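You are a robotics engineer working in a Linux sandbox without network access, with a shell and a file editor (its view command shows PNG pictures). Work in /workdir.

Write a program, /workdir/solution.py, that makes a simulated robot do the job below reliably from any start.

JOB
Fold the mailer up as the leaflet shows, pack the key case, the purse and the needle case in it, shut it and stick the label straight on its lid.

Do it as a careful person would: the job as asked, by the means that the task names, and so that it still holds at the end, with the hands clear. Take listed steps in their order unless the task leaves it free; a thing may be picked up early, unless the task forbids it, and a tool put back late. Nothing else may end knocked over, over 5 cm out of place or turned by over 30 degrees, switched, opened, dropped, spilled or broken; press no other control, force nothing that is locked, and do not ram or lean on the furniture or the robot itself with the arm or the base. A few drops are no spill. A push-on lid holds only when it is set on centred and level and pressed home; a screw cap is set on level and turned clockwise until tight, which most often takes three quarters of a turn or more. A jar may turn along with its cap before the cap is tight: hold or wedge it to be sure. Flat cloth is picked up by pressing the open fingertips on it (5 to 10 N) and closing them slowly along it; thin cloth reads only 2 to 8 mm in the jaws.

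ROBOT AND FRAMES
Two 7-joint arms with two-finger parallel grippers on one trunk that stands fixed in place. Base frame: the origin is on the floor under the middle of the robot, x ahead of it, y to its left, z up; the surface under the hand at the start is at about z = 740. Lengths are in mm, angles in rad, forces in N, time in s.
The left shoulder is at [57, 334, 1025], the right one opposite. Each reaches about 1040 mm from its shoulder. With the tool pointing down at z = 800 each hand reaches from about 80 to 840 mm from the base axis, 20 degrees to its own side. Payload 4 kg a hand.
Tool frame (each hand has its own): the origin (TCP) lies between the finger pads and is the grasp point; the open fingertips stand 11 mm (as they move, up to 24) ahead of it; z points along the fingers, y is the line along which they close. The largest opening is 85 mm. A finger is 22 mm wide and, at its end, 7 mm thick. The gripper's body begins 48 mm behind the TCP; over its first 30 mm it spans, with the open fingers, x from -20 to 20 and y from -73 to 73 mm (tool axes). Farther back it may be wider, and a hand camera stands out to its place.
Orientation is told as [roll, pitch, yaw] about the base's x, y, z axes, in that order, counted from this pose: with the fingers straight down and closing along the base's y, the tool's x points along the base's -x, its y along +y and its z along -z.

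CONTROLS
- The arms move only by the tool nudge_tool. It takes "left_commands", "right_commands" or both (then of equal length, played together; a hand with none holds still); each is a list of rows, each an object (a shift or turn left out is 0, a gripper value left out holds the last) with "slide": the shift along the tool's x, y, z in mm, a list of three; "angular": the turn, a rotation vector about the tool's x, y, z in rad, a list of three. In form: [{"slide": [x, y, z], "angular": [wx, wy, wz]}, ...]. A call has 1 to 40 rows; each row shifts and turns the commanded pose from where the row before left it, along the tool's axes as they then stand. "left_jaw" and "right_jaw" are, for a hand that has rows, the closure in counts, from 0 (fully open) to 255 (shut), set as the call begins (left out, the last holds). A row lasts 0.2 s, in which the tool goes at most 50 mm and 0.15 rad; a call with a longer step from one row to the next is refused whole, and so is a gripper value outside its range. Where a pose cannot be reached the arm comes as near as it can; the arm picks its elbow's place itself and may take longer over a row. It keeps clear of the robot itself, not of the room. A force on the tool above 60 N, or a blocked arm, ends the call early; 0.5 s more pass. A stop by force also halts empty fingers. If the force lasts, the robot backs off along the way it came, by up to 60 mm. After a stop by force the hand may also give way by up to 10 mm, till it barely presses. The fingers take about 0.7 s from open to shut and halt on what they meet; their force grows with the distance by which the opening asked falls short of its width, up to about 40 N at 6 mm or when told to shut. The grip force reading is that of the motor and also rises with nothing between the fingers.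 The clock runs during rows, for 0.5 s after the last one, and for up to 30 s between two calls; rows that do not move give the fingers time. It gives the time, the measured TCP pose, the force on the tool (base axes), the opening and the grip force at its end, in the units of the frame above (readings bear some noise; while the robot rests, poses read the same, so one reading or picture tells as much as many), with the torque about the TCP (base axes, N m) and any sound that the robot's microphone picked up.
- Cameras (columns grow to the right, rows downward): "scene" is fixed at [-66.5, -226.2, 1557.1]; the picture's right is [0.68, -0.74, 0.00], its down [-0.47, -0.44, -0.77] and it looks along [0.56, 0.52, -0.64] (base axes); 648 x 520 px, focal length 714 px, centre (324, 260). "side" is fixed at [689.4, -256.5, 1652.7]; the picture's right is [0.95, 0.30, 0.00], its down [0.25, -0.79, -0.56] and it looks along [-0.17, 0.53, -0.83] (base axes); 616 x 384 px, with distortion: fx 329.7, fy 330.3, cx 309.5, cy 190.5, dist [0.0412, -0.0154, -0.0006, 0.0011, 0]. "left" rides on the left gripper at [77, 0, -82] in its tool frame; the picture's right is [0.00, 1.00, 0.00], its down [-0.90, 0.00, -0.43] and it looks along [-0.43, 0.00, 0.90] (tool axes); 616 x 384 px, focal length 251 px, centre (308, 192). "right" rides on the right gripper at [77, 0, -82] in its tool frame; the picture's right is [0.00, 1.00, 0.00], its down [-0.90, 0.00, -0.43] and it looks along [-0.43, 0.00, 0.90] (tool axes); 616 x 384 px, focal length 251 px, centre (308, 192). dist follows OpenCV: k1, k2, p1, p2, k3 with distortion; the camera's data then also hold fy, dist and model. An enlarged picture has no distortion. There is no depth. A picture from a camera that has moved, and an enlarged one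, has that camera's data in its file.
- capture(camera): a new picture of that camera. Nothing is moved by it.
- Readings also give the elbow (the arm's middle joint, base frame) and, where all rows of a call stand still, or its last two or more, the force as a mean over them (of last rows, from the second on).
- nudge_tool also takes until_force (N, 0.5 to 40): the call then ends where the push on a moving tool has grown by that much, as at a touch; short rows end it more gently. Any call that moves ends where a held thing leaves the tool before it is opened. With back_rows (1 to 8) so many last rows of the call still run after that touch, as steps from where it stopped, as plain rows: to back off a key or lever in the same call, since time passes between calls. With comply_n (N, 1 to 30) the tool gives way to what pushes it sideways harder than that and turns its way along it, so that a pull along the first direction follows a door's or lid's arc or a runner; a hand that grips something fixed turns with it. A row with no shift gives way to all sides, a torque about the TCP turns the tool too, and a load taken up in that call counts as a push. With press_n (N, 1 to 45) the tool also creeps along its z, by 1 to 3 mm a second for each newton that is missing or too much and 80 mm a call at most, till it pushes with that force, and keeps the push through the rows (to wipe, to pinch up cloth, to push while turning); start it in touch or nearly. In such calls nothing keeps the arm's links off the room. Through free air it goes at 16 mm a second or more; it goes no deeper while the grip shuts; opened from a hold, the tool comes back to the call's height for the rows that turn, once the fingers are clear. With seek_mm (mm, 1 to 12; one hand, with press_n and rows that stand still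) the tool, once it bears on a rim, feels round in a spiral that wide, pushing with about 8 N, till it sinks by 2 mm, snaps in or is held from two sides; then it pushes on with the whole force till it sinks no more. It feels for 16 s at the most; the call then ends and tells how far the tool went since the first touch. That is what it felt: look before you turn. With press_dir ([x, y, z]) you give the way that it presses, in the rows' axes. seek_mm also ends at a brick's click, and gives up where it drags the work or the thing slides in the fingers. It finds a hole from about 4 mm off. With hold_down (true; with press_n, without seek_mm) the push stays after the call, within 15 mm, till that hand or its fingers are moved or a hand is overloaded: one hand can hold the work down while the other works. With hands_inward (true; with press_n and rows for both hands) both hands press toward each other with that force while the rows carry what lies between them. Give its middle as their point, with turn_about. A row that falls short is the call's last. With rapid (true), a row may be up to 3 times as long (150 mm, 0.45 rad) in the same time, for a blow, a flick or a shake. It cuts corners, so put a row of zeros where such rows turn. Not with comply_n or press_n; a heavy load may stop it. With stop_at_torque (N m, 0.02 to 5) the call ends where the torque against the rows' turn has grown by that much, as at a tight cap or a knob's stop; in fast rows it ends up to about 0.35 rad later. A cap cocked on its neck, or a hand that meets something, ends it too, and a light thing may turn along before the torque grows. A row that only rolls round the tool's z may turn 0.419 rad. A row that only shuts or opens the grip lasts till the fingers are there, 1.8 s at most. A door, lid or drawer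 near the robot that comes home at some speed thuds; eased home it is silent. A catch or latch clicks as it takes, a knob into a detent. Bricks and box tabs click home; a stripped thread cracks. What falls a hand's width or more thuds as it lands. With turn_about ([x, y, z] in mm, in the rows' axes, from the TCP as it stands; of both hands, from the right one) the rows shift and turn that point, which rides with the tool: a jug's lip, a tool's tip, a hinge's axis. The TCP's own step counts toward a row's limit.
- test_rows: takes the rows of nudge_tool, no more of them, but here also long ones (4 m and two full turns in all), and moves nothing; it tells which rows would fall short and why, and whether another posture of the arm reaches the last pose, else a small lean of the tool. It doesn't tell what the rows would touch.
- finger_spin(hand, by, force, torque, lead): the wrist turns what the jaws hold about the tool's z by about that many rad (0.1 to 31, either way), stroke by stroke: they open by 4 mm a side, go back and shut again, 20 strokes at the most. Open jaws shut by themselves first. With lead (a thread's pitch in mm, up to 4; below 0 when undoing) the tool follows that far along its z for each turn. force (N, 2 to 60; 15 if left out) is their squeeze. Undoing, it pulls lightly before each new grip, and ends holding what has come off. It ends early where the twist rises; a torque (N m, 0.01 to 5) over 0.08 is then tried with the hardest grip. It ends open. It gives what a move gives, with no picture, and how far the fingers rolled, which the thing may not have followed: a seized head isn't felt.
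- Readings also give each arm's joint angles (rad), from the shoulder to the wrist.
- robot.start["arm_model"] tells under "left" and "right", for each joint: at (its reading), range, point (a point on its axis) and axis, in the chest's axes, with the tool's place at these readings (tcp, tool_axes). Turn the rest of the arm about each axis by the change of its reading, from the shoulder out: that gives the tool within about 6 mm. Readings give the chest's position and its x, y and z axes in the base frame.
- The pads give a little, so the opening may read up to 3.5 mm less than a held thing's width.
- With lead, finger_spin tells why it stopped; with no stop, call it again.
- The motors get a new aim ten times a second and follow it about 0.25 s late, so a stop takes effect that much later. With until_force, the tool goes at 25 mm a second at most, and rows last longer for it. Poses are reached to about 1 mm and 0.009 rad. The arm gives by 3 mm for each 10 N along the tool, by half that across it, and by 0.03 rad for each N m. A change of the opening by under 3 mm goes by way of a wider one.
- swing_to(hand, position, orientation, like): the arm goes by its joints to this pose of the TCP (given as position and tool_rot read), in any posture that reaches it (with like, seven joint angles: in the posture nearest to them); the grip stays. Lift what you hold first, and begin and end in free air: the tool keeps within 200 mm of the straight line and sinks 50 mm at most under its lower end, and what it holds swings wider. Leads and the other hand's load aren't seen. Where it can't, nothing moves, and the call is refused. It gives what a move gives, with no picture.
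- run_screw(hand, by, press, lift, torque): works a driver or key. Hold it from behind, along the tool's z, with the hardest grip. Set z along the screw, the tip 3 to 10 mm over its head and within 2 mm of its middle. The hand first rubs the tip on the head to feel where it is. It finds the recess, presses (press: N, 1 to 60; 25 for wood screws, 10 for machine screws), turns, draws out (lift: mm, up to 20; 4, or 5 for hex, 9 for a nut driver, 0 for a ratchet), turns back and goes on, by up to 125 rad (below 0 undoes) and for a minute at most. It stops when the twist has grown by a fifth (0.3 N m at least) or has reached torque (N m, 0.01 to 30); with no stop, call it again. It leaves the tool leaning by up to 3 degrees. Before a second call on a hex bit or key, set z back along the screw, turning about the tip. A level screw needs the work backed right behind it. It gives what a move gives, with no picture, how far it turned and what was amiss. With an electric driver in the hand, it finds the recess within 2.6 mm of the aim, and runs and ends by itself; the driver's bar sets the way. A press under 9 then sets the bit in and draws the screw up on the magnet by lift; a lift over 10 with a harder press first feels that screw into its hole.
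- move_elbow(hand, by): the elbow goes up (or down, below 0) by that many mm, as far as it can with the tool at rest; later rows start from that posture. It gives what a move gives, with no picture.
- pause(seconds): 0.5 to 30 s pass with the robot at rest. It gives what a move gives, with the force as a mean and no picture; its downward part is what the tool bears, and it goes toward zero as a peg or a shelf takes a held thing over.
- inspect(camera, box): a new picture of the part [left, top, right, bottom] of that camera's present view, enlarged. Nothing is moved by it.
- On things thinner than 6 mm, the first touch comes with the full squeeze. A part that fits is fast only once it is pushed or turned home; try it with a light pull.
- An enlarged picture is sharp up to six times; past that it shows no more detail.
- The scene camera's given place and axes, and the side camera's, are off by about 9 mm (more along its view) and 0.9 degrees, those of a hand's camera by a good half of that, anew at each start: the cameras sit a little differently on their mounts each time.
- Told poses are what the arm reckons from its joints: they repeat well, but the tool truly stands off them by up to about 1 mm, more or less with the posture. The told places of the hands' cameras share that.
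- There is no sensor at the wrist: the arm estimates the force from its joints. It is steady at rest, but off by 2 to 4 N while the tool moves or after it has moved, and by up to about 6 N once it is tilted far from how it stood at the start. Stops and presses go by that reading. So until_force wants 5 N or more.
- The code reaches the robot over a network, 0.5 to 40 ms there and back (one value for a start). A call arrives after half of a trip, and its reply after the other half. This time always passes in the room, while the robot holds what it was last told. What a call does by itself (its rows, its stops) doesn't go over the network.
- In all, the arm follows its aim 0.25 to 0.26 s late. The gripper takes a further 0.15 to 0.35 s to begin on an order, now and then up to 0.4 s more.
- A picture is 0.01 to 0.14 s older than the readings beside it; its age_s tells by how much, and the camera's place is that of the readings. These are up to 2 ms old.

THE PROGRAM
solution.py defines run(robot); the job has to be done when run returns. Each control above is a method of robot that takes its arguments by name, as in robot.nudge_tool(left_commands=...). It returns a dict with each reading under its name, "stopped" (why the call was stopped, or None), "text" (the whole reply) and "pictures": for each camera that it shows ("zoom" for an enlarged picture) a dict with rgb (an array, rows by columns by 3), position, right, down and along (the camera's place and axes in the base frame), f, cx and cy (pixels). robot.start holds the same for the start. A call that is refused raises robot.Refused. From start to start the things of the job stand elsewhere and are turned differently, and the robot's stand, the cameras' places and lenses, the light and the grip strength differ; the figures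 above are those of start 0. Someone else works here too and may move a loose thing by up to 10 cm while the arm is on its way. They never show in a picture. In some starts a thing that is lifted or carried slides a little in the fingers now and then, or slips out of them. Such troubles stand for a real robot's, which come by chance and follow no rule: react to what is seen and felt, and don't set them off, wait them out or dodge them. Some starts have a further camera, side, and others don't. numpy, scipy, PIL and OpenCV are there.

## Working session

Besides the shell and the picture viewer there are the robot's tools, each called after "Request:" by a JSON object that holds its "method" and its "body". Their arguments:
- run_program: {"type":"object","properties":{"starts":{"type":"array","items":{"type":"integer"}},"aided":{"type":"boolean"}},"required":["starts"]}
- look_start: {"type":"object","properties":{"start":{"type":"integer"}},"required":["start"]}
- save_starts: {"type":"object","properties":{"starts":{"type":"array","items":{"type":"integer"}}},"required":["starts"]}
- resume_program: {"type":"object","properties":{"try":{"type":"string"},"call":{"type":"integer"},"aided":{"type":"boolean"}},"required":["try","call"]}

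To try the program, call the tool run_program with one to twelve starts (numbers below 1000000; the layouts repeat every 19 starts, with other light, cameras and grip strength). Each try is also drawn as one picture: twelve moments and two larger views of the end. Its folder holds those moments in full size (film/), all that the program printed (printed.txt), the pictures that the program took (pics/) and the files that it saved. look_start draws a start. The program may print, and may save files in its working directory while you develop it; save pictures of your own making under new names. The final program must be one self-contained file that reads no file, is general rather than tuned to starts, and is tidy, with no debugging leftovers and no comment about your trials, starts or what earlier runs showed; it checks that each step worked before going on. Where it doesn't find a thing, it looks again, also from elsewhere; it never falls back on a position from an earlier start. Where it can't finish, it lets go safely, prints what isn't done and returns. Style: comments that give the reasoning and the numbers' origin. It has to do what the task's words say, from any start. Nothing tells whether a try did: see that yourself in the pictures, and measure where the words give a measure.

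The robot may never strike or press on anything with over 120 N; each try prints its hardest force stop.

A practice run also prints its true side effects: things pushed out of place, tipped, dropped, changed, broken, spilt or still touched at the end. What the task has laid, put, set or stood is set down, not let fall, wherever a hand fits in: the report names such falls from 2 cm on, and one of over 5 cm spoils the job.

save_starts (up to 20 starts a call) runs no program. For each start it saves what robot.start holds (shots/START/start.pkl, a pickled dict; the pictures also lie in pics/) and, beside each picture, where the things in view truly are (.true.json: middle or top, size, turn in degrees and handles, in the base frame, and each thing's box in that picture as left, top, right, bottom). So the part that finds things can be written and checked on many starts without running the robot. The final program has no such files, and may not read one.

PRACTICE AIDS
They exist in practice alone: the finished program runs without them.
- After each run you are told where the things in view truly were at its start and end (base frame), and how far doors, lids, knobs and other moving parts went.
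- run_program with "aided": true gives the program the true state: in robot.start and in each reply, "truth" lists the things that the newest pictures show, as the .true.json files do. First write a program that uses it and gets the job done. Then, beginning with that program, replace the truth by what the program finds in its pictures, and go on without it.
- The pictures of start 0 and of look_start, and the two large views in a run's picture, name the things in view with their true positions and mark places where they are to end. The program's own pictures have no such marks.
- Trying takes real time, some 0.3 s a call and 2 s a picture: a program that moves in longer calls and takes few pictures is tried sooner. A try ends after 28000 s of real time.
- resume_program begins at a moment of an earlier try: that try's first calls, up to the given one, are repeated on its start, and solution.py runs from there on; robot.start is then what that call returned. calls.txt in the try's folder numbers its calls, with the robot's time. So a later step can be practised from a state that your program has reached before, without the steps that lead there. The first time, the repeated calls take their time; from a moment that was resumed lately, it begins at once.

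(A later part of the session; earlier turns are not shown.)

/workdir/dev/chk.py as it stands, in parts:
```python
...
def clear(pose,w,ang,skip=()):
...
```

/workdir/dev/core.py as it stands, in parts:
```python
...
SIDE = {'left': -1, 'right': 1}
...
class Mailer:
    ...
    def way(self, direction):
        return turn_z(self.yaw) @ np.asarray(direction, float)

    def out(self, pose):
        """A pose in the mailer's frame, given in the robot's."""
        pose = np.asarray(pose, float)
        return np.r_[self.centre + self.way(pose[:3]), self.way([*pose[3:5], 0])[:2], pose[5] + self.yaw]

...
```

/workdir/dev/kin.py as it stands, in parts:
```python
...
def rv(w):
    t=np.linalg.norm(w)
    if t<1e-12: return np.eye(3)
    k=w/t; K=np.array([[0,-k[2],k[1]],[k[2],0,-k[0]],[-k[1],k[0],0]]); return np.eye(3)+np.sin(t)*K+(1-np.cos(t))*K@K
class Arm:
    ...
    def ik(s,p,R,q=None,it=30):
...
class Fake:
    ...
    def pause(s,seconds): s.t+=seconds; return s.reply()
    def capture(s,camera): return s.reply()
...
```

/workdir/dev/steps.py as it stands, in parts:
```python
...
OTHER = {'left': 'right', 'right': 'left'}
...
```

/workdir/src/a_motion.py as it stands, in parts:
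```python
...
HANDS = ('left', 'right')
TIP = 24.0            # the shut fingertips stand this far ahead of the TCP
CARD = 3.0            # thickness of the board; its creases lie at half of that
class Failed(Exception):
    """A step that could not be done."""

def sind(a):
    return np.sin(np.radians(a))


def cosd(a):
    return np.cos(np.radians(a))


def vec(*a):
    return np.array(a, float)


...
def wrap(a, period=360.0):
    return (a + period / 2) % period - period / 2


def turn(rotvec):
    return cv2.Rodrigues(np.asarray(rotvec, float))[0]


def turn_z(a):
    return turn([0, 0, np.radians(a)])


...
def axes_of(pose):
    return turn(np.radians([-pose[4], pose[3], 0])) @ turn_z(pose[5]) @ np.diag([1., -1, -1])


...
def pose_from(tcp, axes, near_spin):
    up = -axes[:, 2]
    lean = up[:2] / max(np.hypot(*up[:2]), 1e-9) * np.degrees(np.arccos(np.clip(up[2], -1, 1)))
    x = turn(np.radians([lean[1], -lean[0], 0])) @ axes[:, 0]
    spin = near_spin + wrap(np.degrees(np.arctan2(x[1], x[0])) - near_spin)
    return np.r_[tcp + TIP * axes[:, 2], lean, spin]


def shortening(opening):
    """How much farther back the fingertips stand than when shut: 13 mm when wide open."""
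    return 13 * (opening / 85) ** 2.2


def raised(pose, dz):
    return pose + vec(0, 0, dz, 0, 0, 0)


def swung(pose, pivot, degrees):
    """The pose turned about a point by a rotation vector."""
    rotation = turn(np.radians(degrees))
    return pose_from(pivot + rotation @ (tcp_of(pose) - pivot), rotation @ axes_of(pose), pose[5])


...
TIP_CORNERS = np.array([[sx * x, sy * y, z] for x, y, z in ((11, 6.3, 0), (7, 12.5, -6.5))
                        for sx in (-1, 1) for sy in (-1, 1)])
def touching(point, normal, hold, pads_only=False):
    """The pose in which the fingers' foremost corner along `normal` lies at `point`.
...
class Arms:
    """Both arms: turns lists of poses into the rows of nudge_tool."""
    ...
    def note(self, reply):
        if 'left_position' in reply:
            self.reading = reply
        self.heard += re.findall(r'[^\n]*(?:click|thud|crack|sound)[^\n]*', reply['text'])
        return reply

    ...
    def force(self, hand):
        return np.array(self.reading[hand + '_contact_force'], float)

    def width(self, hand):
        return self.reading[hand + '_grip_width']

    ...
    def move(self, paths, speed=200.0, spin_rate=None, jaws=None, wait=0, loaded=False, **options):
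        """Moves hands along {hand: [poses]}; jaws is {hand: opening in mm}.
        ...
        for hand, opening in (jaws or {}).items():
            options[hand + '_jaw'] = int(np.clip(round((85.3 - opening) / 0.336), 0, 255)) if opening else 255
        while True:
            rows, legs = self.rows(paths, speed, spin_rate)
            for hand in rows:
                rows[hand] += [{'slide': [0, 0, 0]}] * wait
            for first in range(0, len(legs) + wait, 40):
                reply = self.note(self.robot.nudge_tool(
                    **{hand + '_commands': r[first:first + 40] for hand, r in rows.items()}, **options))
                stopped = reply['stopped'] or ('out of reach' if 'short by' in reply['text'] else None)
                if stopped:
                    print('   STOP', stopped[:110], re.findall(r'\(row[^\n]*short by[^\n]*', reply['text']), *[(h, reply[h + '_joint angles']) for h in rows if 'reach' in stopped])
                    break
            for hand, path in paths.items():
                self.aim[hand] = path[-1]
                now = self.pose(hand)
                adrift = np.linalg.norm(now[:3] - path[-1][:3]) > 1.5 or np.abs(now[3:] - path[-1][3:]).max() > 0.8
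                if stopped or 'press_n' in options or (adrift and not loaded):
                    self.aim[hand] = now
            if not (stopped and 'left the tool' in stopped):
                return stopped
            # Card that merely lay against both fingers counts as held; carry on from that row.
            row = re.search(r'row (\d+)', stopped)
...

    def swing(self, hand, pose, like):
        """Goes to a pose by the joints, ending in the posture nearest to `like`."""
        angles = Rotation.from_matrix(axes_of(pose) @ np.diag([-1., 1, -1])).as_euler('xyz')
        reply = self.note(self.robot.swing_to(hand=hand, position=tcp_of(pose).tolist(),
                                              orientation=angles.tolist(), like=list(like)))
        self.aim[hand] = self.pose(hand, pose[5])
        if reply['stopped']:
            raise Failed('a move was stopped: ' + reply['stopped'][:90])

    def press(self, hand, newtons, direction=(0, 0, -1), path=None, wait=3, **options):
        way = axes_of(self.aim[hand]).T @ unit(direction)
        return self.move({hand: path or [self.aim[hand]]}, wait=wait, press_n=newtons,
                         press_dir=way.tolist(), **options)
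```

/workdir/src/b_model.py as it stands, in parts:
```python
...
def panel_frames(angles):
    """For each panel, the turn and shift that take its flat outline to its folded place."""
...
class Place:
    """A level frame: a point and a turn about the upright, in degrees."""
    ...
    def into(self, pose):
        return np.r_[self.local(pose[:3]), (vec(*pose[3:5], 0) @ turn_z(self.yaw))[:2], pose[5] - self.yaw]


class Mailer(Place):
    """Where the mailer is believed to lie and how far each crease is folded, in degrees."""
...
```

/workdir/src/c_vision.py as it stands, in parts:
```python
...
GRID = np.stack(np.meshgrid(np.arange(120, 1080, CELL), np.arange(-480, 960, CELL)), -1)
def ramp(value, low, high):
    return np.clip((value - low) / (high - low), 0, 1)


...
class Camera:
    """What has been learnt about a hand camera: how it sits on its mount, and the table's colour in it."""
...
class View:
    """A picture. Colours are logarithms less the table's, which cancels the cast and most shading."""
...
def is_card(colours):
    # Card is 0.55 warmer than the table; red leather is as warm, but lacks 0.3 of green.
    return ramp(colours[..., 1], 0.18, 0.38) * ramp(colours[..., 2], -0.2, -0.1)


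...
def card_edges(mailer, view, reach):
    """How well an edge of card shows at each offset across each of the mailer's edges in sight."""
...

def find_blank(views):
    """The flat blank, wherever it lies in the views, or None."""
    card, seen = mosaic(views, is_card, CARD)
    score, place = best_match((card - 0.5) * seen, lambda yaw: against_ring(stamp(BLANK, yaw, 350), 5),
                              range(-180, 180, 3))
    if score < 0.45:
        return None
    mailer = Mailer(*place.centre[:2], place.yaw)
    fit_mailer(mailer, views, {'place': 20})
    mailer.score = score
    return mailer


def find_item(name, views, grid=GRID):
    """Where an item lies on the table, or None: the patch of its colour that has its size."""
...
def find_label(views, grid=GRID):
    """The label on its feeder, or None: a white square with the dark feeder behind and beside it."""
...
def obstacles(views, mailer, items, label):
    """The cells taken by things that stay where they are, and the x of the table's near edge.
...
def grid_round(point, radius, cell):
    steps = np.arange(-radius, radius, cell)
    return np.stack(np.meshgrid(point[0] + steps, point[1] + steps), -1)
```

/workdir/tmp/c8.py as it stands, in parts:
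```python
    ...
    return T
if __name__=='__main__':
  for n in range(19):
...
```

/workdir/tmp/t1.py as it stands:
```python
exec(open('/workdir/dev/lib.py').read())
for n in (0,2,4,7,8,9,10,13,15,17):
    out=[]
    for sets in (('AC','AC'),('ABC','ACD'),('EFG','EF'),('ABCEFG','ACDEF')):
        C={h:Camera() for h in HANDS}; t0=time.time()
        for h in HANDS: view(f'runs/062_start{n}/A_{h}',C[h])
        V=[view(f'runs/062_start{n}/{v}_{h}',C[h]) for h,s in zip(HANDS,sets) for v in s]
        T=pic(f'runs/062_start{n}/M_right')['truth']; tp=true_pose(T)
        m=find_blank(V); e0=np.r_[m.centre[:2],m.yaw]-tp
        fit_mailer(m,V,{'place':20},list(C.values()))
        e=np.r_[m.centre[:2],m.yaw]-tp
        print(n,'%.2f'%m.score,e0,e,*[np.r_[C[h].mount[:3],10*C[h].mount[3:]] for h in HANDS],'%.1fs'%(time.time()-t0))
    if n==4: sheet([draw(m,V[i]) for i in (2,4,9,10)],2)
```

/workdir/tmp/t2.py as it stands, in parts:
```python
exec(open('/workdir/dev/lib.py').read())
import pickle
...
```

View /workdir/tmp/m.png

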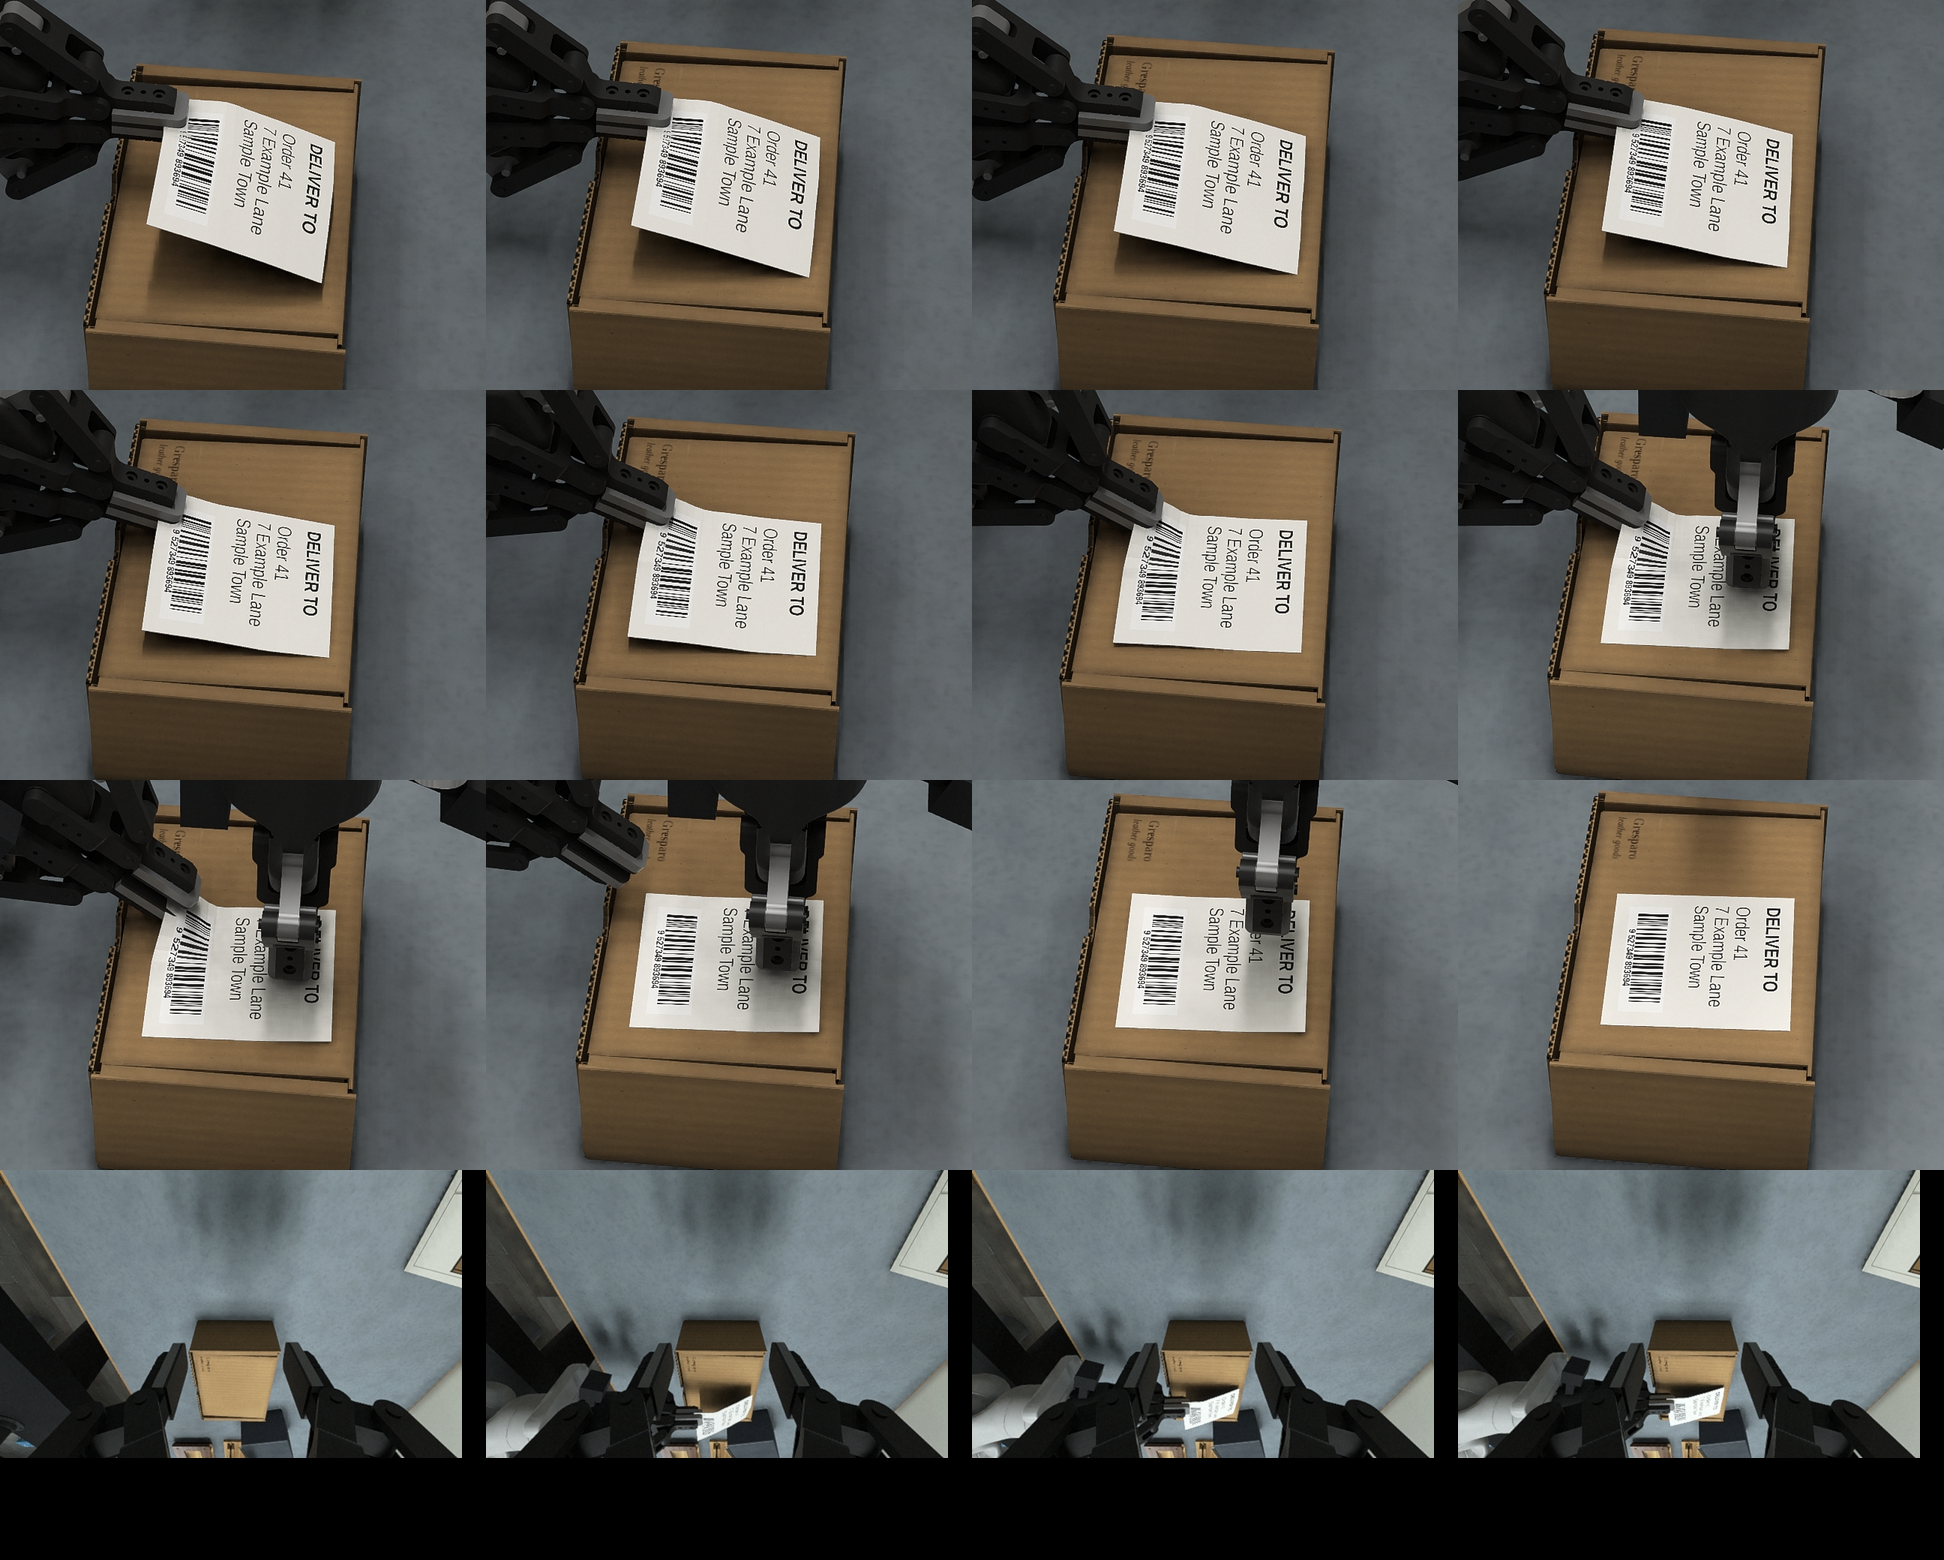

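```bash
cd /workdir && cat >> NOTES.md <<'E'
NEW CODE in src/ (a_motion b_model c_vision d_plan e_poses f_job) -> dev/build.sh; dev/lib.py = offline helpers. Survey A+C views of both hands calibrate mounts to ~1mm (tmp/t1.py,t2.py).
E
python - <<'E'
s=open('src/a_motion.py').read()
s=s.replace('''                if stopped:
                    print('   STOP', stopped[:110], re.findall(r'\\(row[^\\n]*short by[^\\n]*', reply['text']), *[(h, reply[h + '_joint angles']) for h in rows if 'reach' in stopped])
                    break''','''                if stopped:
                    break''')
assert 'STOP' not in s
s=s.replace('''    def swing(self''','''    def wait(self, seconds):
        self.note(self.robot.pause(seconds=seconds))

    def swing(self''')
s=s.replace('''def sind(a)''','''def attempts(failure, count=3):
    """Counts the tries of a step; a loop over them that is never left early fails."""
    yield from range(count)
    raise Failed(failure)


def sind(a)''')
open('src/a_motion.py','w').write(s)
s=open('src/c_vision.py').read()
s=s.replace('''def find_blank(views):''','''def agreement(mailer, view, reach=2):
    """Each edge that shows where the model has it counts for it; a missing one, or table instead of card, against."""
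    index, _, response, colours, shown, on_card = card_edges(mailer, view, reach)
    inside, outside = colours[:, 0], colours[:, -1]
    missing = is_card(inside) * np.where(on_card, 0.3, 0.5)
    table = (1 - ramp(inside[:, 1], 0.1, 0.25)) * ramp(inside[:, 0], -1.2, -0.8)
    return np.sum((response.max(1) - missing - table) * shown.all(1))


def fit_crease(mailer, views, name, low, high, loose):
    """Finds how far a crease is folded, anywhere from low to high, while the `loose` parts give a little."""
    before = mailer.centre.copy(), mailer.yaw, dict(mailer.angles)

    def trial(angle):
        mailer.centre, mailer.yaw, mailer.angles = before[0].copy(), before[1], {**before[2], name: angle}
    angles, scores = np.arange(low, high + 1, 2.0), []
    for angle in angles:
        trial(angle)
        scores.append(sum(agreement(mailer, view, 4) for view in views))
    scores, found = np.array(scores), []
    for _ in range(3):
        angle = angles[scores.argmax()]
        scores[np.abs(angles - angle) < 7] = -np.inf
        trial(angle)
        fit_mailer(mailer, views, {**loose, name: 4}, reaches=(6, 4, 2))
        found.append((sum(agreement(mailer, view) for view in views), mailer.centre, mailer.yaw, mailer.angles))
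    _, mailer.centre, mailer.yaw, mailer.angles = max(found, key=lambda fit: fit[0])
    return mailer.angles[name]


def find_blank(views):''').replace("    inside, outside = colours[:, 0], colours[:, -1]\n","    inside = colours[:, 0]\n")
open('src/c_vision.py','w').write(s)
E
cat > src/e_poses.py <<'E'


# ---------------------------------------------------------------------------- poses, in the mailer's frame

def on_panel(angles, name, u, v, face=-1):
    """A point of a panel's outer face (or its middle, with face 0), and the way into the box from it."""
    axes, shift = panel_frames(angles)[name]
    return axes @ vec(u, v, face * CARD / 2) + shift, axes[:, 2]


def above(pose, z):
    """The pose, raised if need be so that no corner of the fingertips is below z."""
    return raised(pose, max(0.0, z - pose[2] - (TIP_CORNERS @ axes_of(pose).T)[:, 2].min()))


def backed(pose, distance):
    return pose - np.r_[distance * axes_of(pose)[:, 2], 0, 0, 0]


def leaning(sideways, forward, spin=90):
    axes = turn([0, np.radians(sideways), 0]) @ turn([np.radians(forward), 0, 0]) @ axes_of(vec(0, 0, 0, 0, 0, spin))
    return pose_from(np.zeros(3), axes, spin)[3:]


def finger_at(point, opening, hold, toward):
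    """The pose that has one open finger's tip at `point`: the one on the side `toward`."""
    axes = axes_of(np.r_[0, 0, 0, hold])
    side = np.sign(axes[:, 1] @ toward)
    return np.r_[point - axes @ vec(0, side * opening / 2, -shortening(opening)), hold]


def round_side_crease(s, radius, angle):
    return vec(s * (98.2 + radius * cosd(angle)), 0, CARD / 2 + radius * sind(angle))


def hook_path(s, steps):
    """The lower finger of a hand that leans out 45 degrees, as a hook under a side strip."""
    return [finger_at(round_side_crease(s, *step), 70, leaning(s * 45, 0), (s, 0, 0)) for step in steps]


def roll_pose(s, curl, opening):
    """The inner finger bears on the inner wall, curled so far past upright; the outer one backs the outer wall."""
    lean = np.interp(curl, (45, 90, 120, 155), (50, 30, 15, 0))
    crease = vec(98.2 - 6.8 * sind(curl / 2), 70.6 + 6.8 * cosd(curl / 2)) + 1.5 * vec(cosd(curl), sind(curl))
    u = 100.2 - opening * cosd(lean)
    z = crease[1] + (crease[0] - u) * cosd(curl) / sind(curl) if curl < 160 else 0
    return finger_at(vec(s * u, 0, max(z, 33)), opening, leaning(s * lean, np.interp(lean, (30, 50), (20, 8))), (-s, 0, 0))


def lid_angles(back, tilt, **more):
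    """The creases with the lid tilted so far from upright toward the front."""
    return {'back': back, 'lid': 90 - back + tilt, **more}


def wing_pose(side, back, tilt, fold):
    """Pinching a wing over its upper edge, 42 mm from its crease, with the camera inward."""
    s, name = SIDE[side], side + ' wing'
    axes, shift = panel_frames(lid_angles(back, tilt, **{name: fold}))[name]
    x, z = axes @ vec(-s, 0, 0), axes @ vec(0, -1, 0)
    tip = axes @ vec(s * (87 + 42), 130.2 + 84, 0) + shift
    return pose_from(tip - TIP * z, np.stack([x, np.cross(z, x), z], 1), 90)


def flap_pose(back, tilt, fold, by_edge):
    """Shut fingertips on the flap's edge, or on its face 51 mm from its crease."""
    angles = lid_angles(back, tilt, flap=fold)
    hold = (0, -np.interp(tilt + fold, (125, 165), (35, 18)), 90)
    if by_edge:
        return backed(np.r_[on_panel(angles, 'flap', -10, 311.5, 0)[0], hold], -1.5)
    return touching(*on_panel(angles, 'flap', -10, 249.6 + 51), hold, True)


SPAN = 62      # the opening with which one finger bears on the flap and the other on the lid


def tuck_pose(back, tilt, fold):
    reach = np.interp(tilt + fold, (125, 162, 178), (48, 43, 31))
    point, _ = on_panel(lid_angles(back, tilt, flap=fold), 'flap', -15, 249.6 + reach)
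    rise = (reach + CARD / 2 * np.tan(np.radians(fold / 2))) * sind(fold)
    lean = max(0.0, np.degrees(np.arcsin(rise / SPAN)) + tilt - 90)
    point = point + vec(0, np.interp(tilt + fold, (80, 100), (6.5, 0)), 0)
    return finger_at(point, SPAN, (0, -lean, 180), (0, -1, 0))


def lid_pose(back, tilt, reach, lean):
    """The rear finger on the lid, so far from its crease."""
    return finger_at(on_panel(lid_angles(back, tilt), 'lid', -15, 130.2 + reach)[0], SPAN, (0, -lean, 180), (0, 1, 0))


def label_pose(roll, askew):
    """In the label's frame: its left front corner pinched, and bent up by `roll` a third of the way in."""
    axes = turn_z(askew) @ turn([np.radians(-2), 0, 0]) @ np.array([[-1., 0, 0], [0, 0, 1], [0, 1, 0]]).T
    return swung(pose_from(vec(-32, -33, 0.8) - TIP * axes[:, 2], axes, 180), vec(0, -15.3, 0.5), (-roll, 0, 0))


def grip_pose(item):
    """Astride an item, leaning 25 degrees along it as in the box; of the two ways round, the easier to reach."""
    x, y = item.centre[:2]
    base = SHOULDER['left'] - (x, y)
    bearing = np.degrees(np.arctan2(base[1], base[0])) % 360

    def strain(spin):
        # The wrist, 300 mm up the hand, is at ease 500 mm from the shoulder; the last joint
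        # can't turn the camera to within 18 degrees of the arm's own base.
        wrist = base + 300 * sind(25) * vec(cosd(spin), sind(spin))
        return abs(np.hypot(*wrist) - 500) + (0 if bearing - 325 < spin < bearing - 35 else 1000)
    spin = min(wrap(item.yaw, 180) + vec(-180, 0, 180), key=strain)
    return vec(x, y, TABLE + 2, -25 * cosd(spin), -25 * sind(spin), spin)
E
cat > src/f_job.py <<'E'


# ---------------------------------------------------------------------------- the job

HOLD_IN = {'left': (-42, -5, 3, -15, 0, 180), 'right': (42, -5, 3, 15, 0, 0)}
CAMERA_FRONT = {'left': 258.0, 'right': 270.0}
SURVEY = [{'left': (400, 600, 1110, 0, 0, 180), 'right': (400, 30, 1110, 0, 0, 180)},
          {'left': (560, 520, 1110, -25, 0, 0), 'right': (560, -20, 1110, -25, 0, 0)}]
SURVEY_MORE = [{'left': (540, 560, 1090, 0, 0, 90), 'right': (480, -60, 1090, 0, 0, 90)},
               {'left': (450, 660, 1090, 0, 0, 0), 'right': (480, -100, 1090, 0, 0, -80)}]


class Job:
    def __init__(self, robot):
        self.arms = Arms(robot)
        self.cameras = {hand: Camera() for hand in HANDS}
        self.mailer = self.label = self.room = self.work = None
        self.items = {}
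        self.holder = None      # the hand that pins the mailer down, and where it stood
        self.carried = None     # the item in the left hand

    # ------------------------------------------------------------ moving and looking

    def go(self, hand, path, opening=None, **options):
        self.both({hand: path}, jaws=None if opening is None else {hand: opening}, **options)

    def both(self, paths, **options):
        self.arms.go({hand: [self.mailer.out(p) for p in path] for hand, path in paths.items()}, **options)
        if self.holder:
            # If the holding hand gives way, the mailer goes with it.
            hand, was = self.holder
            self.holder = hand, self.arms.pose(hand)[:2]
            self.mailer.centre[:2] += self.holder[1] - was

    def where(self, hand):
        return self.mailer.into(self.arms.pose(hand))

    def view(self, hand):
        self.arms.wait(0.5)      # a picture is older than the camera's told place, so the arm has to rest
        picture = self.arms.note(self.arms.robot.capture(camera=hand))['pictures'][hand]
        return View(picture, self.cameras[hand], self.arms.width(hand))

    def look(self, hand, place=2.0, **creases):
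        fit_mailer(self.mailer, [self.view(hand)], {'place': place, **creases})

    def measure(self, hand, name, low, high, place=0.5, **creases):
        return fit_crease(self.mailer, [self.view(hand)], name, low, high, {'place': place, **creases})

    def hold(self, hand, pose, opening=0, newtons=32, over=130):
        pose = np.asarray(pose, float)
        self.go(hand, [raised(pose, over), raised(pose, 5)], opening)
        self.arms.press(hand, newtons, hold_down=True)
        self.holder = hand, self.arms.pose(hand)[:2]

    def let_go(self):
        hand, _ = self.holder
        self.holder = None
        self.arms.aim[hand] = self.arms.pose(hand)
        here = self.where(hand)
        self.go(hand, [raised(here, 25)], speed=60, wait=1)
        self.go(hand, [raised(here, max(25, 135 - here[2]))])

    def park(self, hand, spin=None):
        here = self.mailer.into(self.arms.aim[hand])
        place = vec(SIDE[hand] * 240, -10, 170, SIDE[hand] * 10, 0, here[5])
        self.go(hand, [raised(here, max(0, 130 - here[2])), place], speed=240)
        if spin is not None:
            self.go(hand, [np.r_[place[:5], spin]])

    # ------------------------------------------------------------ finding things and making room

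    def survey(self):
        """Finds everything from above, and from the blank's outline how the cameras sit on the hands."""
        views = []
        for attempt in attempts('not everything was found on the table'):
            if attempt != 1:
                views = []
            for poses in SURVEY_MORE if attempt == 1 else SURVEY:
                self.arms.go({hand: [vec(*pose)] for hand, pose in poses.items()}, speed=240, jaws=dict(left=0, right=0))
                views += [self.view(hand) for hand in HANDS]
            self.mailer = find_blank(views)
            if self.mailer is None:
                continue
            fit_mailer(self.mailer, views, {'place': 20}, list(self.cameras.values()))
            self.items = {name: find_item(name, views) for name in ITEMS}
            self.label = find_label(views)
            if self.label and all(self.items.values()):
                break
        self.room = Room(*obstacles(views, self.mailer, self.items, self.label), self.label)

    def make_room(self):
        """Drags the blank to where both arms reach all of it, and first moves items that lie in the way."""
        self.work = self.room.work_place(self.items)
        self.arms.go({'right': [vec(450, -60, 1050, 0, 0, 0)]}, speed=240)
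        for attempt in attempts('the blank could not be brought to a clear place', 6):
            if attempt:
                self.find_blank_again()
            off = np.hypot(*(self.mailer.centre - self.work.centre)[:2]), abs(wrap(self.mailer.yaw - self.work.yaw))
            arrived = attempt and off[0] < 4 + attempt and off[1] < 2
            path = [] if arrived else self.room.drag_path(self.mailer, self.work, self.items)
            for name in ITEMS:
                spot = self.room.spot_for(name, self.items, [self.mailer] + path, self.work)
                if spot:
                    self.move_item(name, spot)
            if arrived:
                break
            self.drag(path)

    def find_blank_again(self):
        m = self.mailer
        for lean, back in ((-25, 0), (0, 60)):
            self.arms.go({'left': [vec(min(m.centre[0] + 90 + back, 620), m.centre[1], TABLE + 270, lean, 0, 0)]},
                         speed=240, jaws={'left': 0})
            found = find_blank([self.view('left')])
            if found:
                m.centre, m.yaw = found.centre, found.yaw
                return
        raise Failed('the blank was lost from sight')

    def drag(self, path):
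        """Open fingertips press on the bottom and steer it; the pads grip card better than card grips the table."""
        m, arms = self.mailer, self.arms
        spin = (m.yaw - path[-1].yaw) / 2
        pose = vec(0, 0, -8, 0, 0, spin - m.yaw)
        self.go('left', [raised(pose, 130), raised(pose, 6)], 85)
        arms.press('left', 18)
        pose = m.into(arms.aim['left'])
        arms.press('left', 18, path=[place.out(pose) for place in path], speed=60, spin_rate=15)
        arms.go({'left': [raised(arms.aim['left'], 25)]}, speed=60)
        arms.go({'left': [raised(arms.aim['left'], 100)]})
        m.centre, m.yaw = path[-1].centre.copy(), path[-1].yaw

    # ------------------------------------------------------------ items

    def search(self, name):
        """Looks for an item from high above, from one place after another."""
        x, y = self.items[name].centre[:2]
        for x, y in ((np.clip(x, 450, 640), np.clip(y, 300, 640)), (480, 620), (640, 560), (520, 330)):
            here = self.arms.aim['left']
            self.arms.go({'left': [raised(here, max(0, TABLE + 130 - here[2])), vec(x, y, TABLE + 300, -25, 0, 0)]},
                         jaws={'left': 85})
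            found = find_item(name, [self.view('left')], GRID[GRID[:, 0, 1] > 0])
            if found:
                self.items[name] = found
                return
        raise Failed(f'the {name} was not found')

    def pick(self, name):
        arms, width = self.arms, ITEMS[name][1]
        for _ in attempts(f'the {name} could not be picked up', 7):
            # The last look is from just above it, in case it has been moved meanwhile.
            was = self.items[name]
            grip = grip_pose(was)
            low = np.hypot(*(arms.aim['left'] - grip)[:2]) < 120
            arms.go({'left': [raised(grip, 60 if low else 130), raised(grip, 60)]}, jaws={'left': 85})
            item = find_item(name, [self.view('left')], grid_round(was.centre, 130, 1.5))
            if item is None:
                self.search(name)
                continue
            self.items[name] = item
            if np.hypot(*(item.centre - was.centre)[:2]) > 15 or abs(wrap(item.yaw - was.yaw, 180)) > 15:
                continue
            spin = grip[5] + wrap(item.yaw - grip[5], 180)
            grip = vec(*item.centre[:2], grip[2], -25 * cosd(spin), -25 * sind(spin), spin)
            arms.go({'left': [raised(grip, 25)]}, jaws={'left': width + 20}, wait=1)
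            if not arms.move({'left': [grip]}, speed=25, until_force=10):
                arms.go({'left': [grip]}, jaws={'left': width - 8}, wait=4)
                self.carried = name
                arms.go({'left': [raised(grip, 30)]}, speed=80)
                if self.still_holding():
                    return
            arms.go({'left': [raised(arms.aim['left'], 40)]}, speed=80, jaws={'left': width + 20})

    def still_holding(self):
        # The pads give by up to 3.5 mm; with nothing between them the jaws go on to 8 mm under the width.
        if self.carried and abs(self.arms.width('left') - ITEMS[self.carried][1]) > 5:
            self.carried = None
        return self.carried is not None

    def set_down(self, pose):
        """Lowers the item until it bears on something, at most to `pose`, and opens."""
        arms, width = self.arms, ITEMS[self.carried][1]
        arms.move({'left': [pose]}, speed=20, until_force=6)
        arms.go({'left': [arms.pose('left')]}, jaws={'left': width + 14}, wait=3)
        self.carried = None

    def move_item(self, name, spot):
        arms = self.arms
        for _ in attempts(f'the {name} could not be moved out of the way'):
            self.pick(name)
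            here = arms.aim['left']
            there = np.r_[spot.centre[:2], here[2:]]
            arms.go({'left': [there]}, speed=150)
            if self.still_holding():
                break
            self.search(name)
        arms.go({'left': [raised(there, -20)]}, speed=80)
        self.set_down(raised(there, -34))
        arms.go({'left': [raised(there, 100)]})
        self.items[name] = Place(*there[:2], there[5])

    def pack(self, name, level):
        """Lays an item in the middle of the box, on what is there; the open hand fits nowhere else."""
        m, arms = self.mailer, self.arms
        hold = leaning(0, 25)      # away from the upright lid
        for _ in attempts(f'the {name} could not be packed'):
            self.pick(name)
            self.go('left', [raised(self.where('left'), 20), np.r_[-230, -20, 60, hold], np.r_[-170, -10, 120, hold]])
            if self.still_holding():
                break
            self.search(name)
        self.go('left', [np.r_[0, -6, 120, hold], np.r_[0, 2, 72, hold], np.r_[0, 6, level + 10, hold]], speed=150)
        self.set_down(m.out(np.r_[0, 6, level - 3, hold]))
        self.go('left', [np.r_[0, 2, 72, hold], np.r_[0, -6, 120, hold]], speed=150)
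        self.go('left', [np.r_[0, -10, 130, hold]], 85, wait=2)
        self.look('left', back=2)
        self.go('left', [np.r_[-190, -10, 140, hold]])

    def pack_all(self):
        self.go('left', [np.r_[-60, -20, 190, leaning(0, 20)]], 85)
        self.look('left', back=3, lid=2)
        self.go('left', [np.r_[-190, -10, 140, leaning(0, 25)]])
        level = 5.0
        for name, (_, _, height) in ITEMS.items():
            self.pack(name, level)
            level += height

    # ------------------------------------------------------------ folding

    def prise(self, hand, name, edge, inward, radius, hold, height=38):
        """Lifts a flat panel by friction: the fingers' side presses on its cut edge and rises round its crease."""
        m, arms = self.mailer, self.arms
        edge, inward = vec(*edge, 0), vec(*inward, 0)

        def at(z, bite):
            back = radius - np.sqrt(radius ** 2 - z ** 2)
            return touching(edge + (back + bite) * inward + vec(0, 0, z - 1), inward, hold, True)
        for attempt in attempts(f'the {name} panel would not lift', 4):
            self.go(hand, [raised(at(0, -7), 15), raised(at(0, -7), 4), at(0, -7)], speed=60, wait=2, loaded=True)
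            idle = arms.force(hand)
            bite = 7.0 + attempt      # the arm gives about 1 mm to the newton sideways
            self.go(hand, [at(0, bite)], speed=30, wait=2, loaded=True)
            for rise in (np.arange(1, 13), np.arange(14, height + 1, 2)):
                push = (idle - arms.force(hand)) @ m.way(inward)
                bite += np.clip((13 - push) * 0.6, -1, 4)
                self.go(hand, [at(z, bite) for z in rise], speed=30, loaded=True)
            self.go(hand, [at(height, -5), raised(at(0, -12), height + 15)], speed=60)
            if self.measure(hand, name, 0, 40, place=1.5) > 6:
                return

    def front_wall(self):
        hold, u = (0, 0, 90), -25

        def push(a):
            if a > 90:
                return touching(*on_panel({'front': a}, 'front', u, -61.4 - 57), hold)
            edge, _ = on_panel({'front': a}, 'front', u, -130.3)
            return touching(vec(u, edge[1] + 3, max(2, edge[2] - 20 + a / 12)), (0, 1, 0), hold)
        self.go('left', [(u - 60, -120, 200, *hold)], 0)
        self.hold('right', (0, 28, 7, 40, 0, 90))
        self.go('left', [(u, -130, 130, *hold)])
        self.look('left', place=4)
        self.prise('left', 'front', (u, -130.5), (0, 1), 69, hold)
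        for attempt in attempts('the front wall would not stay up'):
            # A crease held for 8 s springs back to 0.65 of its fold beyond 12 degrees: 146 leaves 87.
            start, top = min(self.mailer.angles['front'], 60), 146 + 4 * attempt
            self.go('left', [push(start) - vec(0, 14, 0, 0, 0, 0)])
            self.go('left', [push(a) for a in np.r_[np.arange(start, top - 3, 6), top]], speed=50, loaded=True)
            self.arms.wait(8)
            self.go('left', [push(a) for a in (120, 100, 85, 70, 60)], speed=100)
            self.go('left', [raised(self.where('left'), 100)])
            self.mailer.angles.update({'left front ear': -13, 'right front ear': -13})
            if self.measure('left', 'front', 20, 110, **{'left front ear': 6, 'right front ear': 6}) > 78:
                break
            self.go('left', [(u, -150, 100, *hold)])
        self.let_go()

    def raise_lid(self):
        """Pulls the back wall up by the flap: a push on the lid would bend the lid's crease instead."""
        m, arms = self.mailer, self.arms

        def hooked(fold, lead):
            v = 249.6 + 62 * cosd(fold) + 1.5 * sind(fold) - lead - 42.5
            return vec(0, v, max(6, 62 * sind(fold) - 14) - 11, 0, 0, 180)

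        def pull(a):
            return vec(0, 61.4 + 189 * cosd(a), 38 + 189 * sind(a), 0, -max(0, a - 90) / 2, 180)
        self.go('left', [(-200, 0, 150, 0, 0, 90)])
        self.hold('right', (0, 155, 7, 25, -28, 90))
        self.go('left', [(-150, 200, 130, 0, 0, 90), (0, 270, 110, 0, -5, 90)], 0)
        self.look('left', place=4)
        self.go('left', [(0, 325, 30, 0, -5, 90)])
        self.prise('left', 'flap', (0, 311.5), (0, -1), 62, (0, -5, 90))
        self.go('left', [(0, 290, 70, 0, 0, 90), (0, 275, 70, 0, 0, 180)], 85)
        fold = m.angles['flap']
        self.go('left', [raised(hooked(fold, -8), 30), hooked(fold, -8), hooked(fold, 4)], speed=50, loaded=True)
        self.go('left', [hooked(f, 4) for f in np.arange(fold, 66, 5)], speed=25, loaded=True)
        self.go('left', [(0, 250, 38, 0, 0, 180)], 0, speed=45, wait=4, loaded=True)
        if arms.width('left') < 1.2:
            raise Failed('the flap was not caught')
        self.let_go()
        self.hold('right', (50, -20, 7, 45, -12, 270))
        self.go('left', [pull(a) for a in (*range(0, 101, 10), 108, 116)], speed=80, loaded=True)
        arms.wait(6)
        self.go('left', [pull(a) for a in (108, 100, 90, 80, 72)], speed=120, loaded=True)
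        self.go('left', [pull(72)], 85, wait=3)
        self.go('left', [raised(pull(72), 40), (30, 255, 245, 0, -12, 90)])
        self.let_go()
        m.angles.update(lid=2, flap=10)
        if self.measure('left', 'back', 0, 90, place=2, lid=3, flap=5) < 40:
            raise Failed('the back wall did not come up')

    def back_wall(self):
        self.raise_lid()
        u = 30

        def push(a):
            return touching(*on_panel({'back': a}, 'back', u, 61.4 + 55), (0, np.interp(a, (80, 135), (28, 6)), 90))
        self.hold('right', (205, 10, -8, 25, 0, 180), 85)
        for attempt in attempts('the back wall would not stay up'):
            self.go('left', [(u, 275, 230, 0, -8, 90), (u, 275, 160, 0, -3, 90), (u, 275, 40, 0, 0, 90),
                             (u, 230, 35, 0, 12, 90), (u, 200, 35, 0, 20, 90)], 0)
            self.go('left', [(u, 170, 40, 0, 26, 90), (u, 140, 45, 0, 30, 90), push(75)], speed=80)
            self.go('left', [push(a) for a in (85, 95, 105, 115, 125, 133, 140, 147, 153 + 3 * attempt)], speed=50, loaded=True)
            self.arms.wait(8)
            self.go('left', [push(a) for a in (130, 115, 100, 85, 75)] + [(u, 160, 60, 0, 5, 90)], speed=100)
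            self.go('left', [(u, 180, 230, 0, 0, 90)])
            if self.measure('left', 'back', 40, 110, place=2, lid=3, flap=5) > 75:
                break
        self.let_go()
        self.go('left', [(-220, 180, 240, 0, 0, 90)])

    def ear(self, side, end):
        m, s, e, name = self.mailer, SIDE[side], END[end], f'{side} {end} ear'

        def push(fold):
            part = np.clip((fold - 30) / 70, 0, 1) if end == 'back' else 0
            hold = (s * (48 - 15 * part), -10 - 10 * part if end == 'back' else 0, CAMERA_FRONT[side])
            return above(touching(*on_panel({end: m.angles[end], name: fold}, name, s * (95 + 44), e * (61.4 + 17)), hold), 9)
        for attempt in attempts(f'the {name} would not stay in'):
            start, top = min(m.angles[name], 50), 150 + 3 * attempt
            first = push(start) + vec(0, e * 20, 0, 0, 0, 0)
            away = first + vec(s * 80, 0, 40, 0, 0, 0)
            self.go(side, [raised(away, 100), away, first], 0)
            self.go(side, [push(fold) for fold in np.r_[np.arange(start, top, 12), top]], speed=60, loaded=True)
            self.arms.wait(7)
            self.go(side, [push(fold) for fold in (125, 105, 85, 65)] + [push(65) + vec(s * 70, 0, 50, 0, 0, 0)], speed=100)
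            if self.measure(side, name, -14, 120, place=1, **{end: 4}) > 75:
                break

    def ears(self):
        for side in HANDS:
            if self.holder:
                self.let_go()
            self.park(side, CAMERA_FRONT[side])
            self.park(OTHER[side], HOLD_IN[OTHER[side]][5])
            self.hold(OTHER[side], HOLD_IN[OTHER[side]])
            for end in ('back', 'front'):
                self.ear(side, end)
        for end in END:
            self.true_wall(end)

    def true_wall(self, end):
        """Sets a wall upright, within the 8 degrees that its crease holds by friction; else its ears bar the side walls."""
        e = END[end]

        def push(a):
            return touching(*on_panel({end: a}, end, 76, e * (61.4 + 48)), (52, 22 if e > 0 else -6, CAMERA_FRONT['right']))
        away = push(62) + vec(100, 0, 20, 0, 0, 0)
        self.go('right', [away, push(62)])
        self.go('right', [push(80), push(89)], speed=40, loaded=True, wait=1)
        self.go('right', [push(62), away], speed=150)
        self.mailer.angles[end] = 87.0

    def side_wall(self, side):
        m, s = self.mailer, SIDE[side]
        outer, top, inner = (f'{side} {name}' for name in ('outer', 'top', 'inner'))
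        self.park(side, 90)
        self.go(side, [(s * 230, 0, 100, 0, 0, 90)], 0)
        self.look(side, place=3)
        for _ in attempts(f'the {side} wall would not come up'):
            self.go(side, [(s * 255, 0, 60, 0, 0, 90)], 0)
            self.prise(side, inner, (s * 242, 0), (-s, 0), 72, (0, 0, 90), 50)
            enter = hook_path(s, [(152, 1.8), (134, 2.2)])
            self.go(side, [raised(enter[0], 30), enter[0]], 70, speed=100)
            self.go(side, [enter[1]] + hook_path(s, [(130, 10), (128, 20), (126, 35)]), speed=50, loaded=True)
            self.go(side, hook_path(s, [(112, 45), (100, 58), (100, 70), (100, 80), (100, 89)]), speed=60, loaded=True, wait=10)
            self.go(side, hook_path(s, [(100, 75), (100, 60), (105, 40), (165, 33), (200, 20)]), speed=120)
            m.angles[inner] = 15.0
            if self.measure(side, outer, 0, 80, **{inner: 5}) > 20:
                break
        self.roll(side)
        self.lock(side)
        m.angles.update({outer: 90.0, top: 93.0, inner: 87.0, f'{side} front ear': 90.0, f'{side} back ear': 90.0})

    def roll(self, side):
        """Raises the strip again and curls the inner wall over the ears, between the fingers."""
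        s = SIDE[side]

        def under(radius, angle):
            return finger_at(round_side_crease(s, radius, angle), 55, leaning(s * 50, 0), (-s, 0, 0))
        self.go(side, [under(165, 22), under(110, 33)], 55)
        self.go(side, [under(105, a) for a in (45, 60, 75, 88)], speed=70, loaded=True)
        self.go(side, [roll_pose(s, curl, 55) for curl in (*range(45, 116, 10), 123, 130)], speed=40, spin_rate=25, loaded=True)
        for curl, opening in ((141, 42), (153, 30), (168, 18), (180, 12)):
            self.go(side, [roll_pose(s, curl, opening)], opening, speed=12, spin_rate=10, loaded=True, wait=1)

    def lock(self, side):
        """The palm presses the fold down while the fingers steer the tabs into their slots."""
        arms, s = self.arms, SIDE[side]
        fold, seat = vec(s * 94, 0, 74), np.r_[s * 94, 5, 20, leaning(0, 30)]
        arms.heard.clear()
        self.go(side, [seat], speed=30, spin_rate=15, loaded=True)
        arms.press(side, 6)
        self.go(side, [swung(self.where(side), fold, (0, -s * 7, 0))], spin_rate=7, wait=1, loaded=True)
        arms.press(side, 45, wait=8)
        arms.press(side, 45, wait=4, jaws={side: 19})
        self.go(side, [swung(raised(self.where(side), 14), fold, (0, s * 5, 0))], 24, speed=40)
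        self.go(side, [raised(seat, 100)], speed=120)
        if not any('click' in sound for sound in arms.heard):
            raise Failed(f'the {side} wall did not lock')

    def side_walls(self):
        self.side_wall('right')
        self.let_go()
        self.park('left', 90)
        self.park('right', HOLD_IN['right'][5])
        self.hold('right', HOLD_IN['right'])
        self.side_wall('left')
        self.let_go()
        self.park('right')

    # ------------------------------------------------------------ shutting

    def wings(self):
        """Both hands turn the wings in and lower the lid by them till the side walls keep them there."""
        m, arms = self.mailer, self.arms
        back = m.angles['back']
        tilt = back + m.angles['lid'] - 90
        grip = {hand: wing_pose(hand, back, tilt, 0) for hand in HANDS}
        for hand in HANDS:
            self.park(hand, grip[hand][5])
        self.both({hand: [p + vec(SIDE[hand] * 80, 0, 60, 0, 0, 0), raised(p, 50), p] for hand, p in grip.items()},
                  jaws=dict(left=60, right=60))
        self.both({hand: [p] for hand, p in grip.items()}, jaws=dict(left=0, right=0), wait=4)
        if min(map(arms.width, HANDS)) < 1.2:
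            raise Failed('a wing was not caught')
        self.both({hand: [wing_pose(hand, back, tilt, fold) for fold in range(12, 97, 12)] for hand in HANDS}, loaded=True)
        # The hands come to lean toward the robot, which the elbows allow only with the box 600 mm out.
        slide = max(0.0, 600 - m.centre[0])
        self.both({hand: [wing_pose(hand, back, part * 50, 96) + vec(0, part * slide, 0, 0, 0, 0)
                          for part in np.linspace(0.1, 1, 10)] for hand in HANDS}, loaded=True, speed=60, spin_rate=20)
        m.centre += m.way((0, slide, 0))
        arms.wait(6)
        at = {hand: m.into(arms.aim[hand]) for hand in HANDS}
        self.both({hand: [p] for hand, p in at.items()}, jaws=dict(left=24, right=24), wait=3)
        self.both({hand: [backed(p, 21)] for hand, p in at.items()}, speed=100)
        self.both({hand: [backed(p, 21) + vec(SIDE[hand] * out, 0, up, 0, 0, 0) for out, up in ((110, 0), (170, 110))]
                   for hand, p in at.items()}, speed=150)
        arms.swing('left', m.out((-240, -10, 220, -10, 0, 90)), LEFT_AT_EASE)
        self.park('right', 0)
        m.angles.update({'lid': 36.0, 'left wing': 87.0, 'right wing': 87.0})
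        self.go('left', [(-130, -50, 240, -15, -15, 90)], 85)
        self.measure('left', 'lid', 10, 60, place=8, back=2, flap=4)

    def shut(self):
        m, arms = self.mailer, self.arms
        self.hold('right', (99.5, 0, 65, 25, 0, 0), 70, newtons=20, over=40)
        self.look('left', back=1, lid=3, flap=3)
        back, flap = m.angles['back'], m.angles['flap']
        tilt = m.angles['lid'] + back - 90
        # A push on the face of an uncreased flap only shuts the lid, so it is first driven by its edge.
        legs = [(np.interp(fold, (flap, 45, 115), (tilt, 48, 52)), fold) for fold in np.linspace(flap, 115, 12)]
        path = [flap_pose(back, tilt, fold, tilt + fold < 125) for tilt, fold in legs]
        self.go('left', [backed(path[0], 25) + vec(-120, 0, 10, 0, 0, 0), backed(path[0], 25)], 0)
        self.go('left', path, speed=40, loaded=True)
        arms.wait(6)
        self.go('left', [flap_pose(back, 50, fold, False) for fold in (100, 85, 70, 55, 40)], speed=60, loaded=True)
        self.go('left', [(-15, -70, 215, 0, -15, 90)], SPAN)
        if self.measure('left', 'flap', 0, 100, lid=4) < 45:
            raise Failed('the flap would not fold')
        legs = [(22, 60), (32, 60), (42, 62), (47, 70), (49, 80), (49, 90), (49, 100), (49, 108), (49, 115),
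                (55, 115), (60, 114), (65, 112), (70, 108)]
        self.go('left', [raised(tuck_pose(back, *legs[0]), 40)])
        self.go('left', [tuck_pose(back, *leg) for leg in legs], speed=35, loaded=True)
        self.go('left', [lid_pose(back, *leg) for leg in ((75, 70, 6), (82, 78, 3), (88, 80, 0))], speed=25, loaded=True)
        arms.press('left', 10, wait=20)
        self.go('left', [raised(self.where('left'), 40), (-160, 0, 170, -10, 0, 180)])
        self.let_go()
        self.park('right')
        self.go('left', [(-30, -50, 200, 0, -15, 90)], 85)
        m.angles.update(front=88.0, back=90.0, flap=88.0)
        if self.measure('left', 'lid', 30, 100, place=3) < 85:
            raise Failed('the lid did not stay shut')

    # ------------------------------------------------------------ the label

    def find_label_again(self):
        """The left hand looks down on the feeder from beside it, where it can stay while the right one peels."""
        for attempt in attempts('the label was not found', 4):
            was = self.label
            self.arms.go({'left': [vec(min(was.centre[0], 700) - 20, was.centre[1] + 110, TABLE + 210 + 40 * attempt, -12, 12, 90)]},
                         jaws={'left': 85})
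            view = self.view('left')
            self.label = find_label([view], grid_round(was.centre, 220, 2.0)) or was
            if fit_label(self.label, [view]) > 0.6 and np.hypot(*(self.label.centre - was.centre)[:2]) < 30:
                return

    def peel(self):
        """Takes the label off its feeder; gives the angle between the hand and the label's side."""
        arms = self.arms
        for _ in attempts('the label would not come off'):
            self.find_label_again()
            askew = self.room.label_heading(self.label, self.mailer)
            at = lambda roll, v=0, z=0: self.label.out(label_pose(roll, askew) + vec(0, v, z, 0, 0, 0))
            ready = raised(backed(at(PITCH), 70), 60)
            arms.go({'right': [np.r_[arms.aim['right'][:5], ready[5]]]})
            arms.go({'right': [raised(ready, 50), ready]}, jaws={'right': 28})
            was = self.label.centre.copy()
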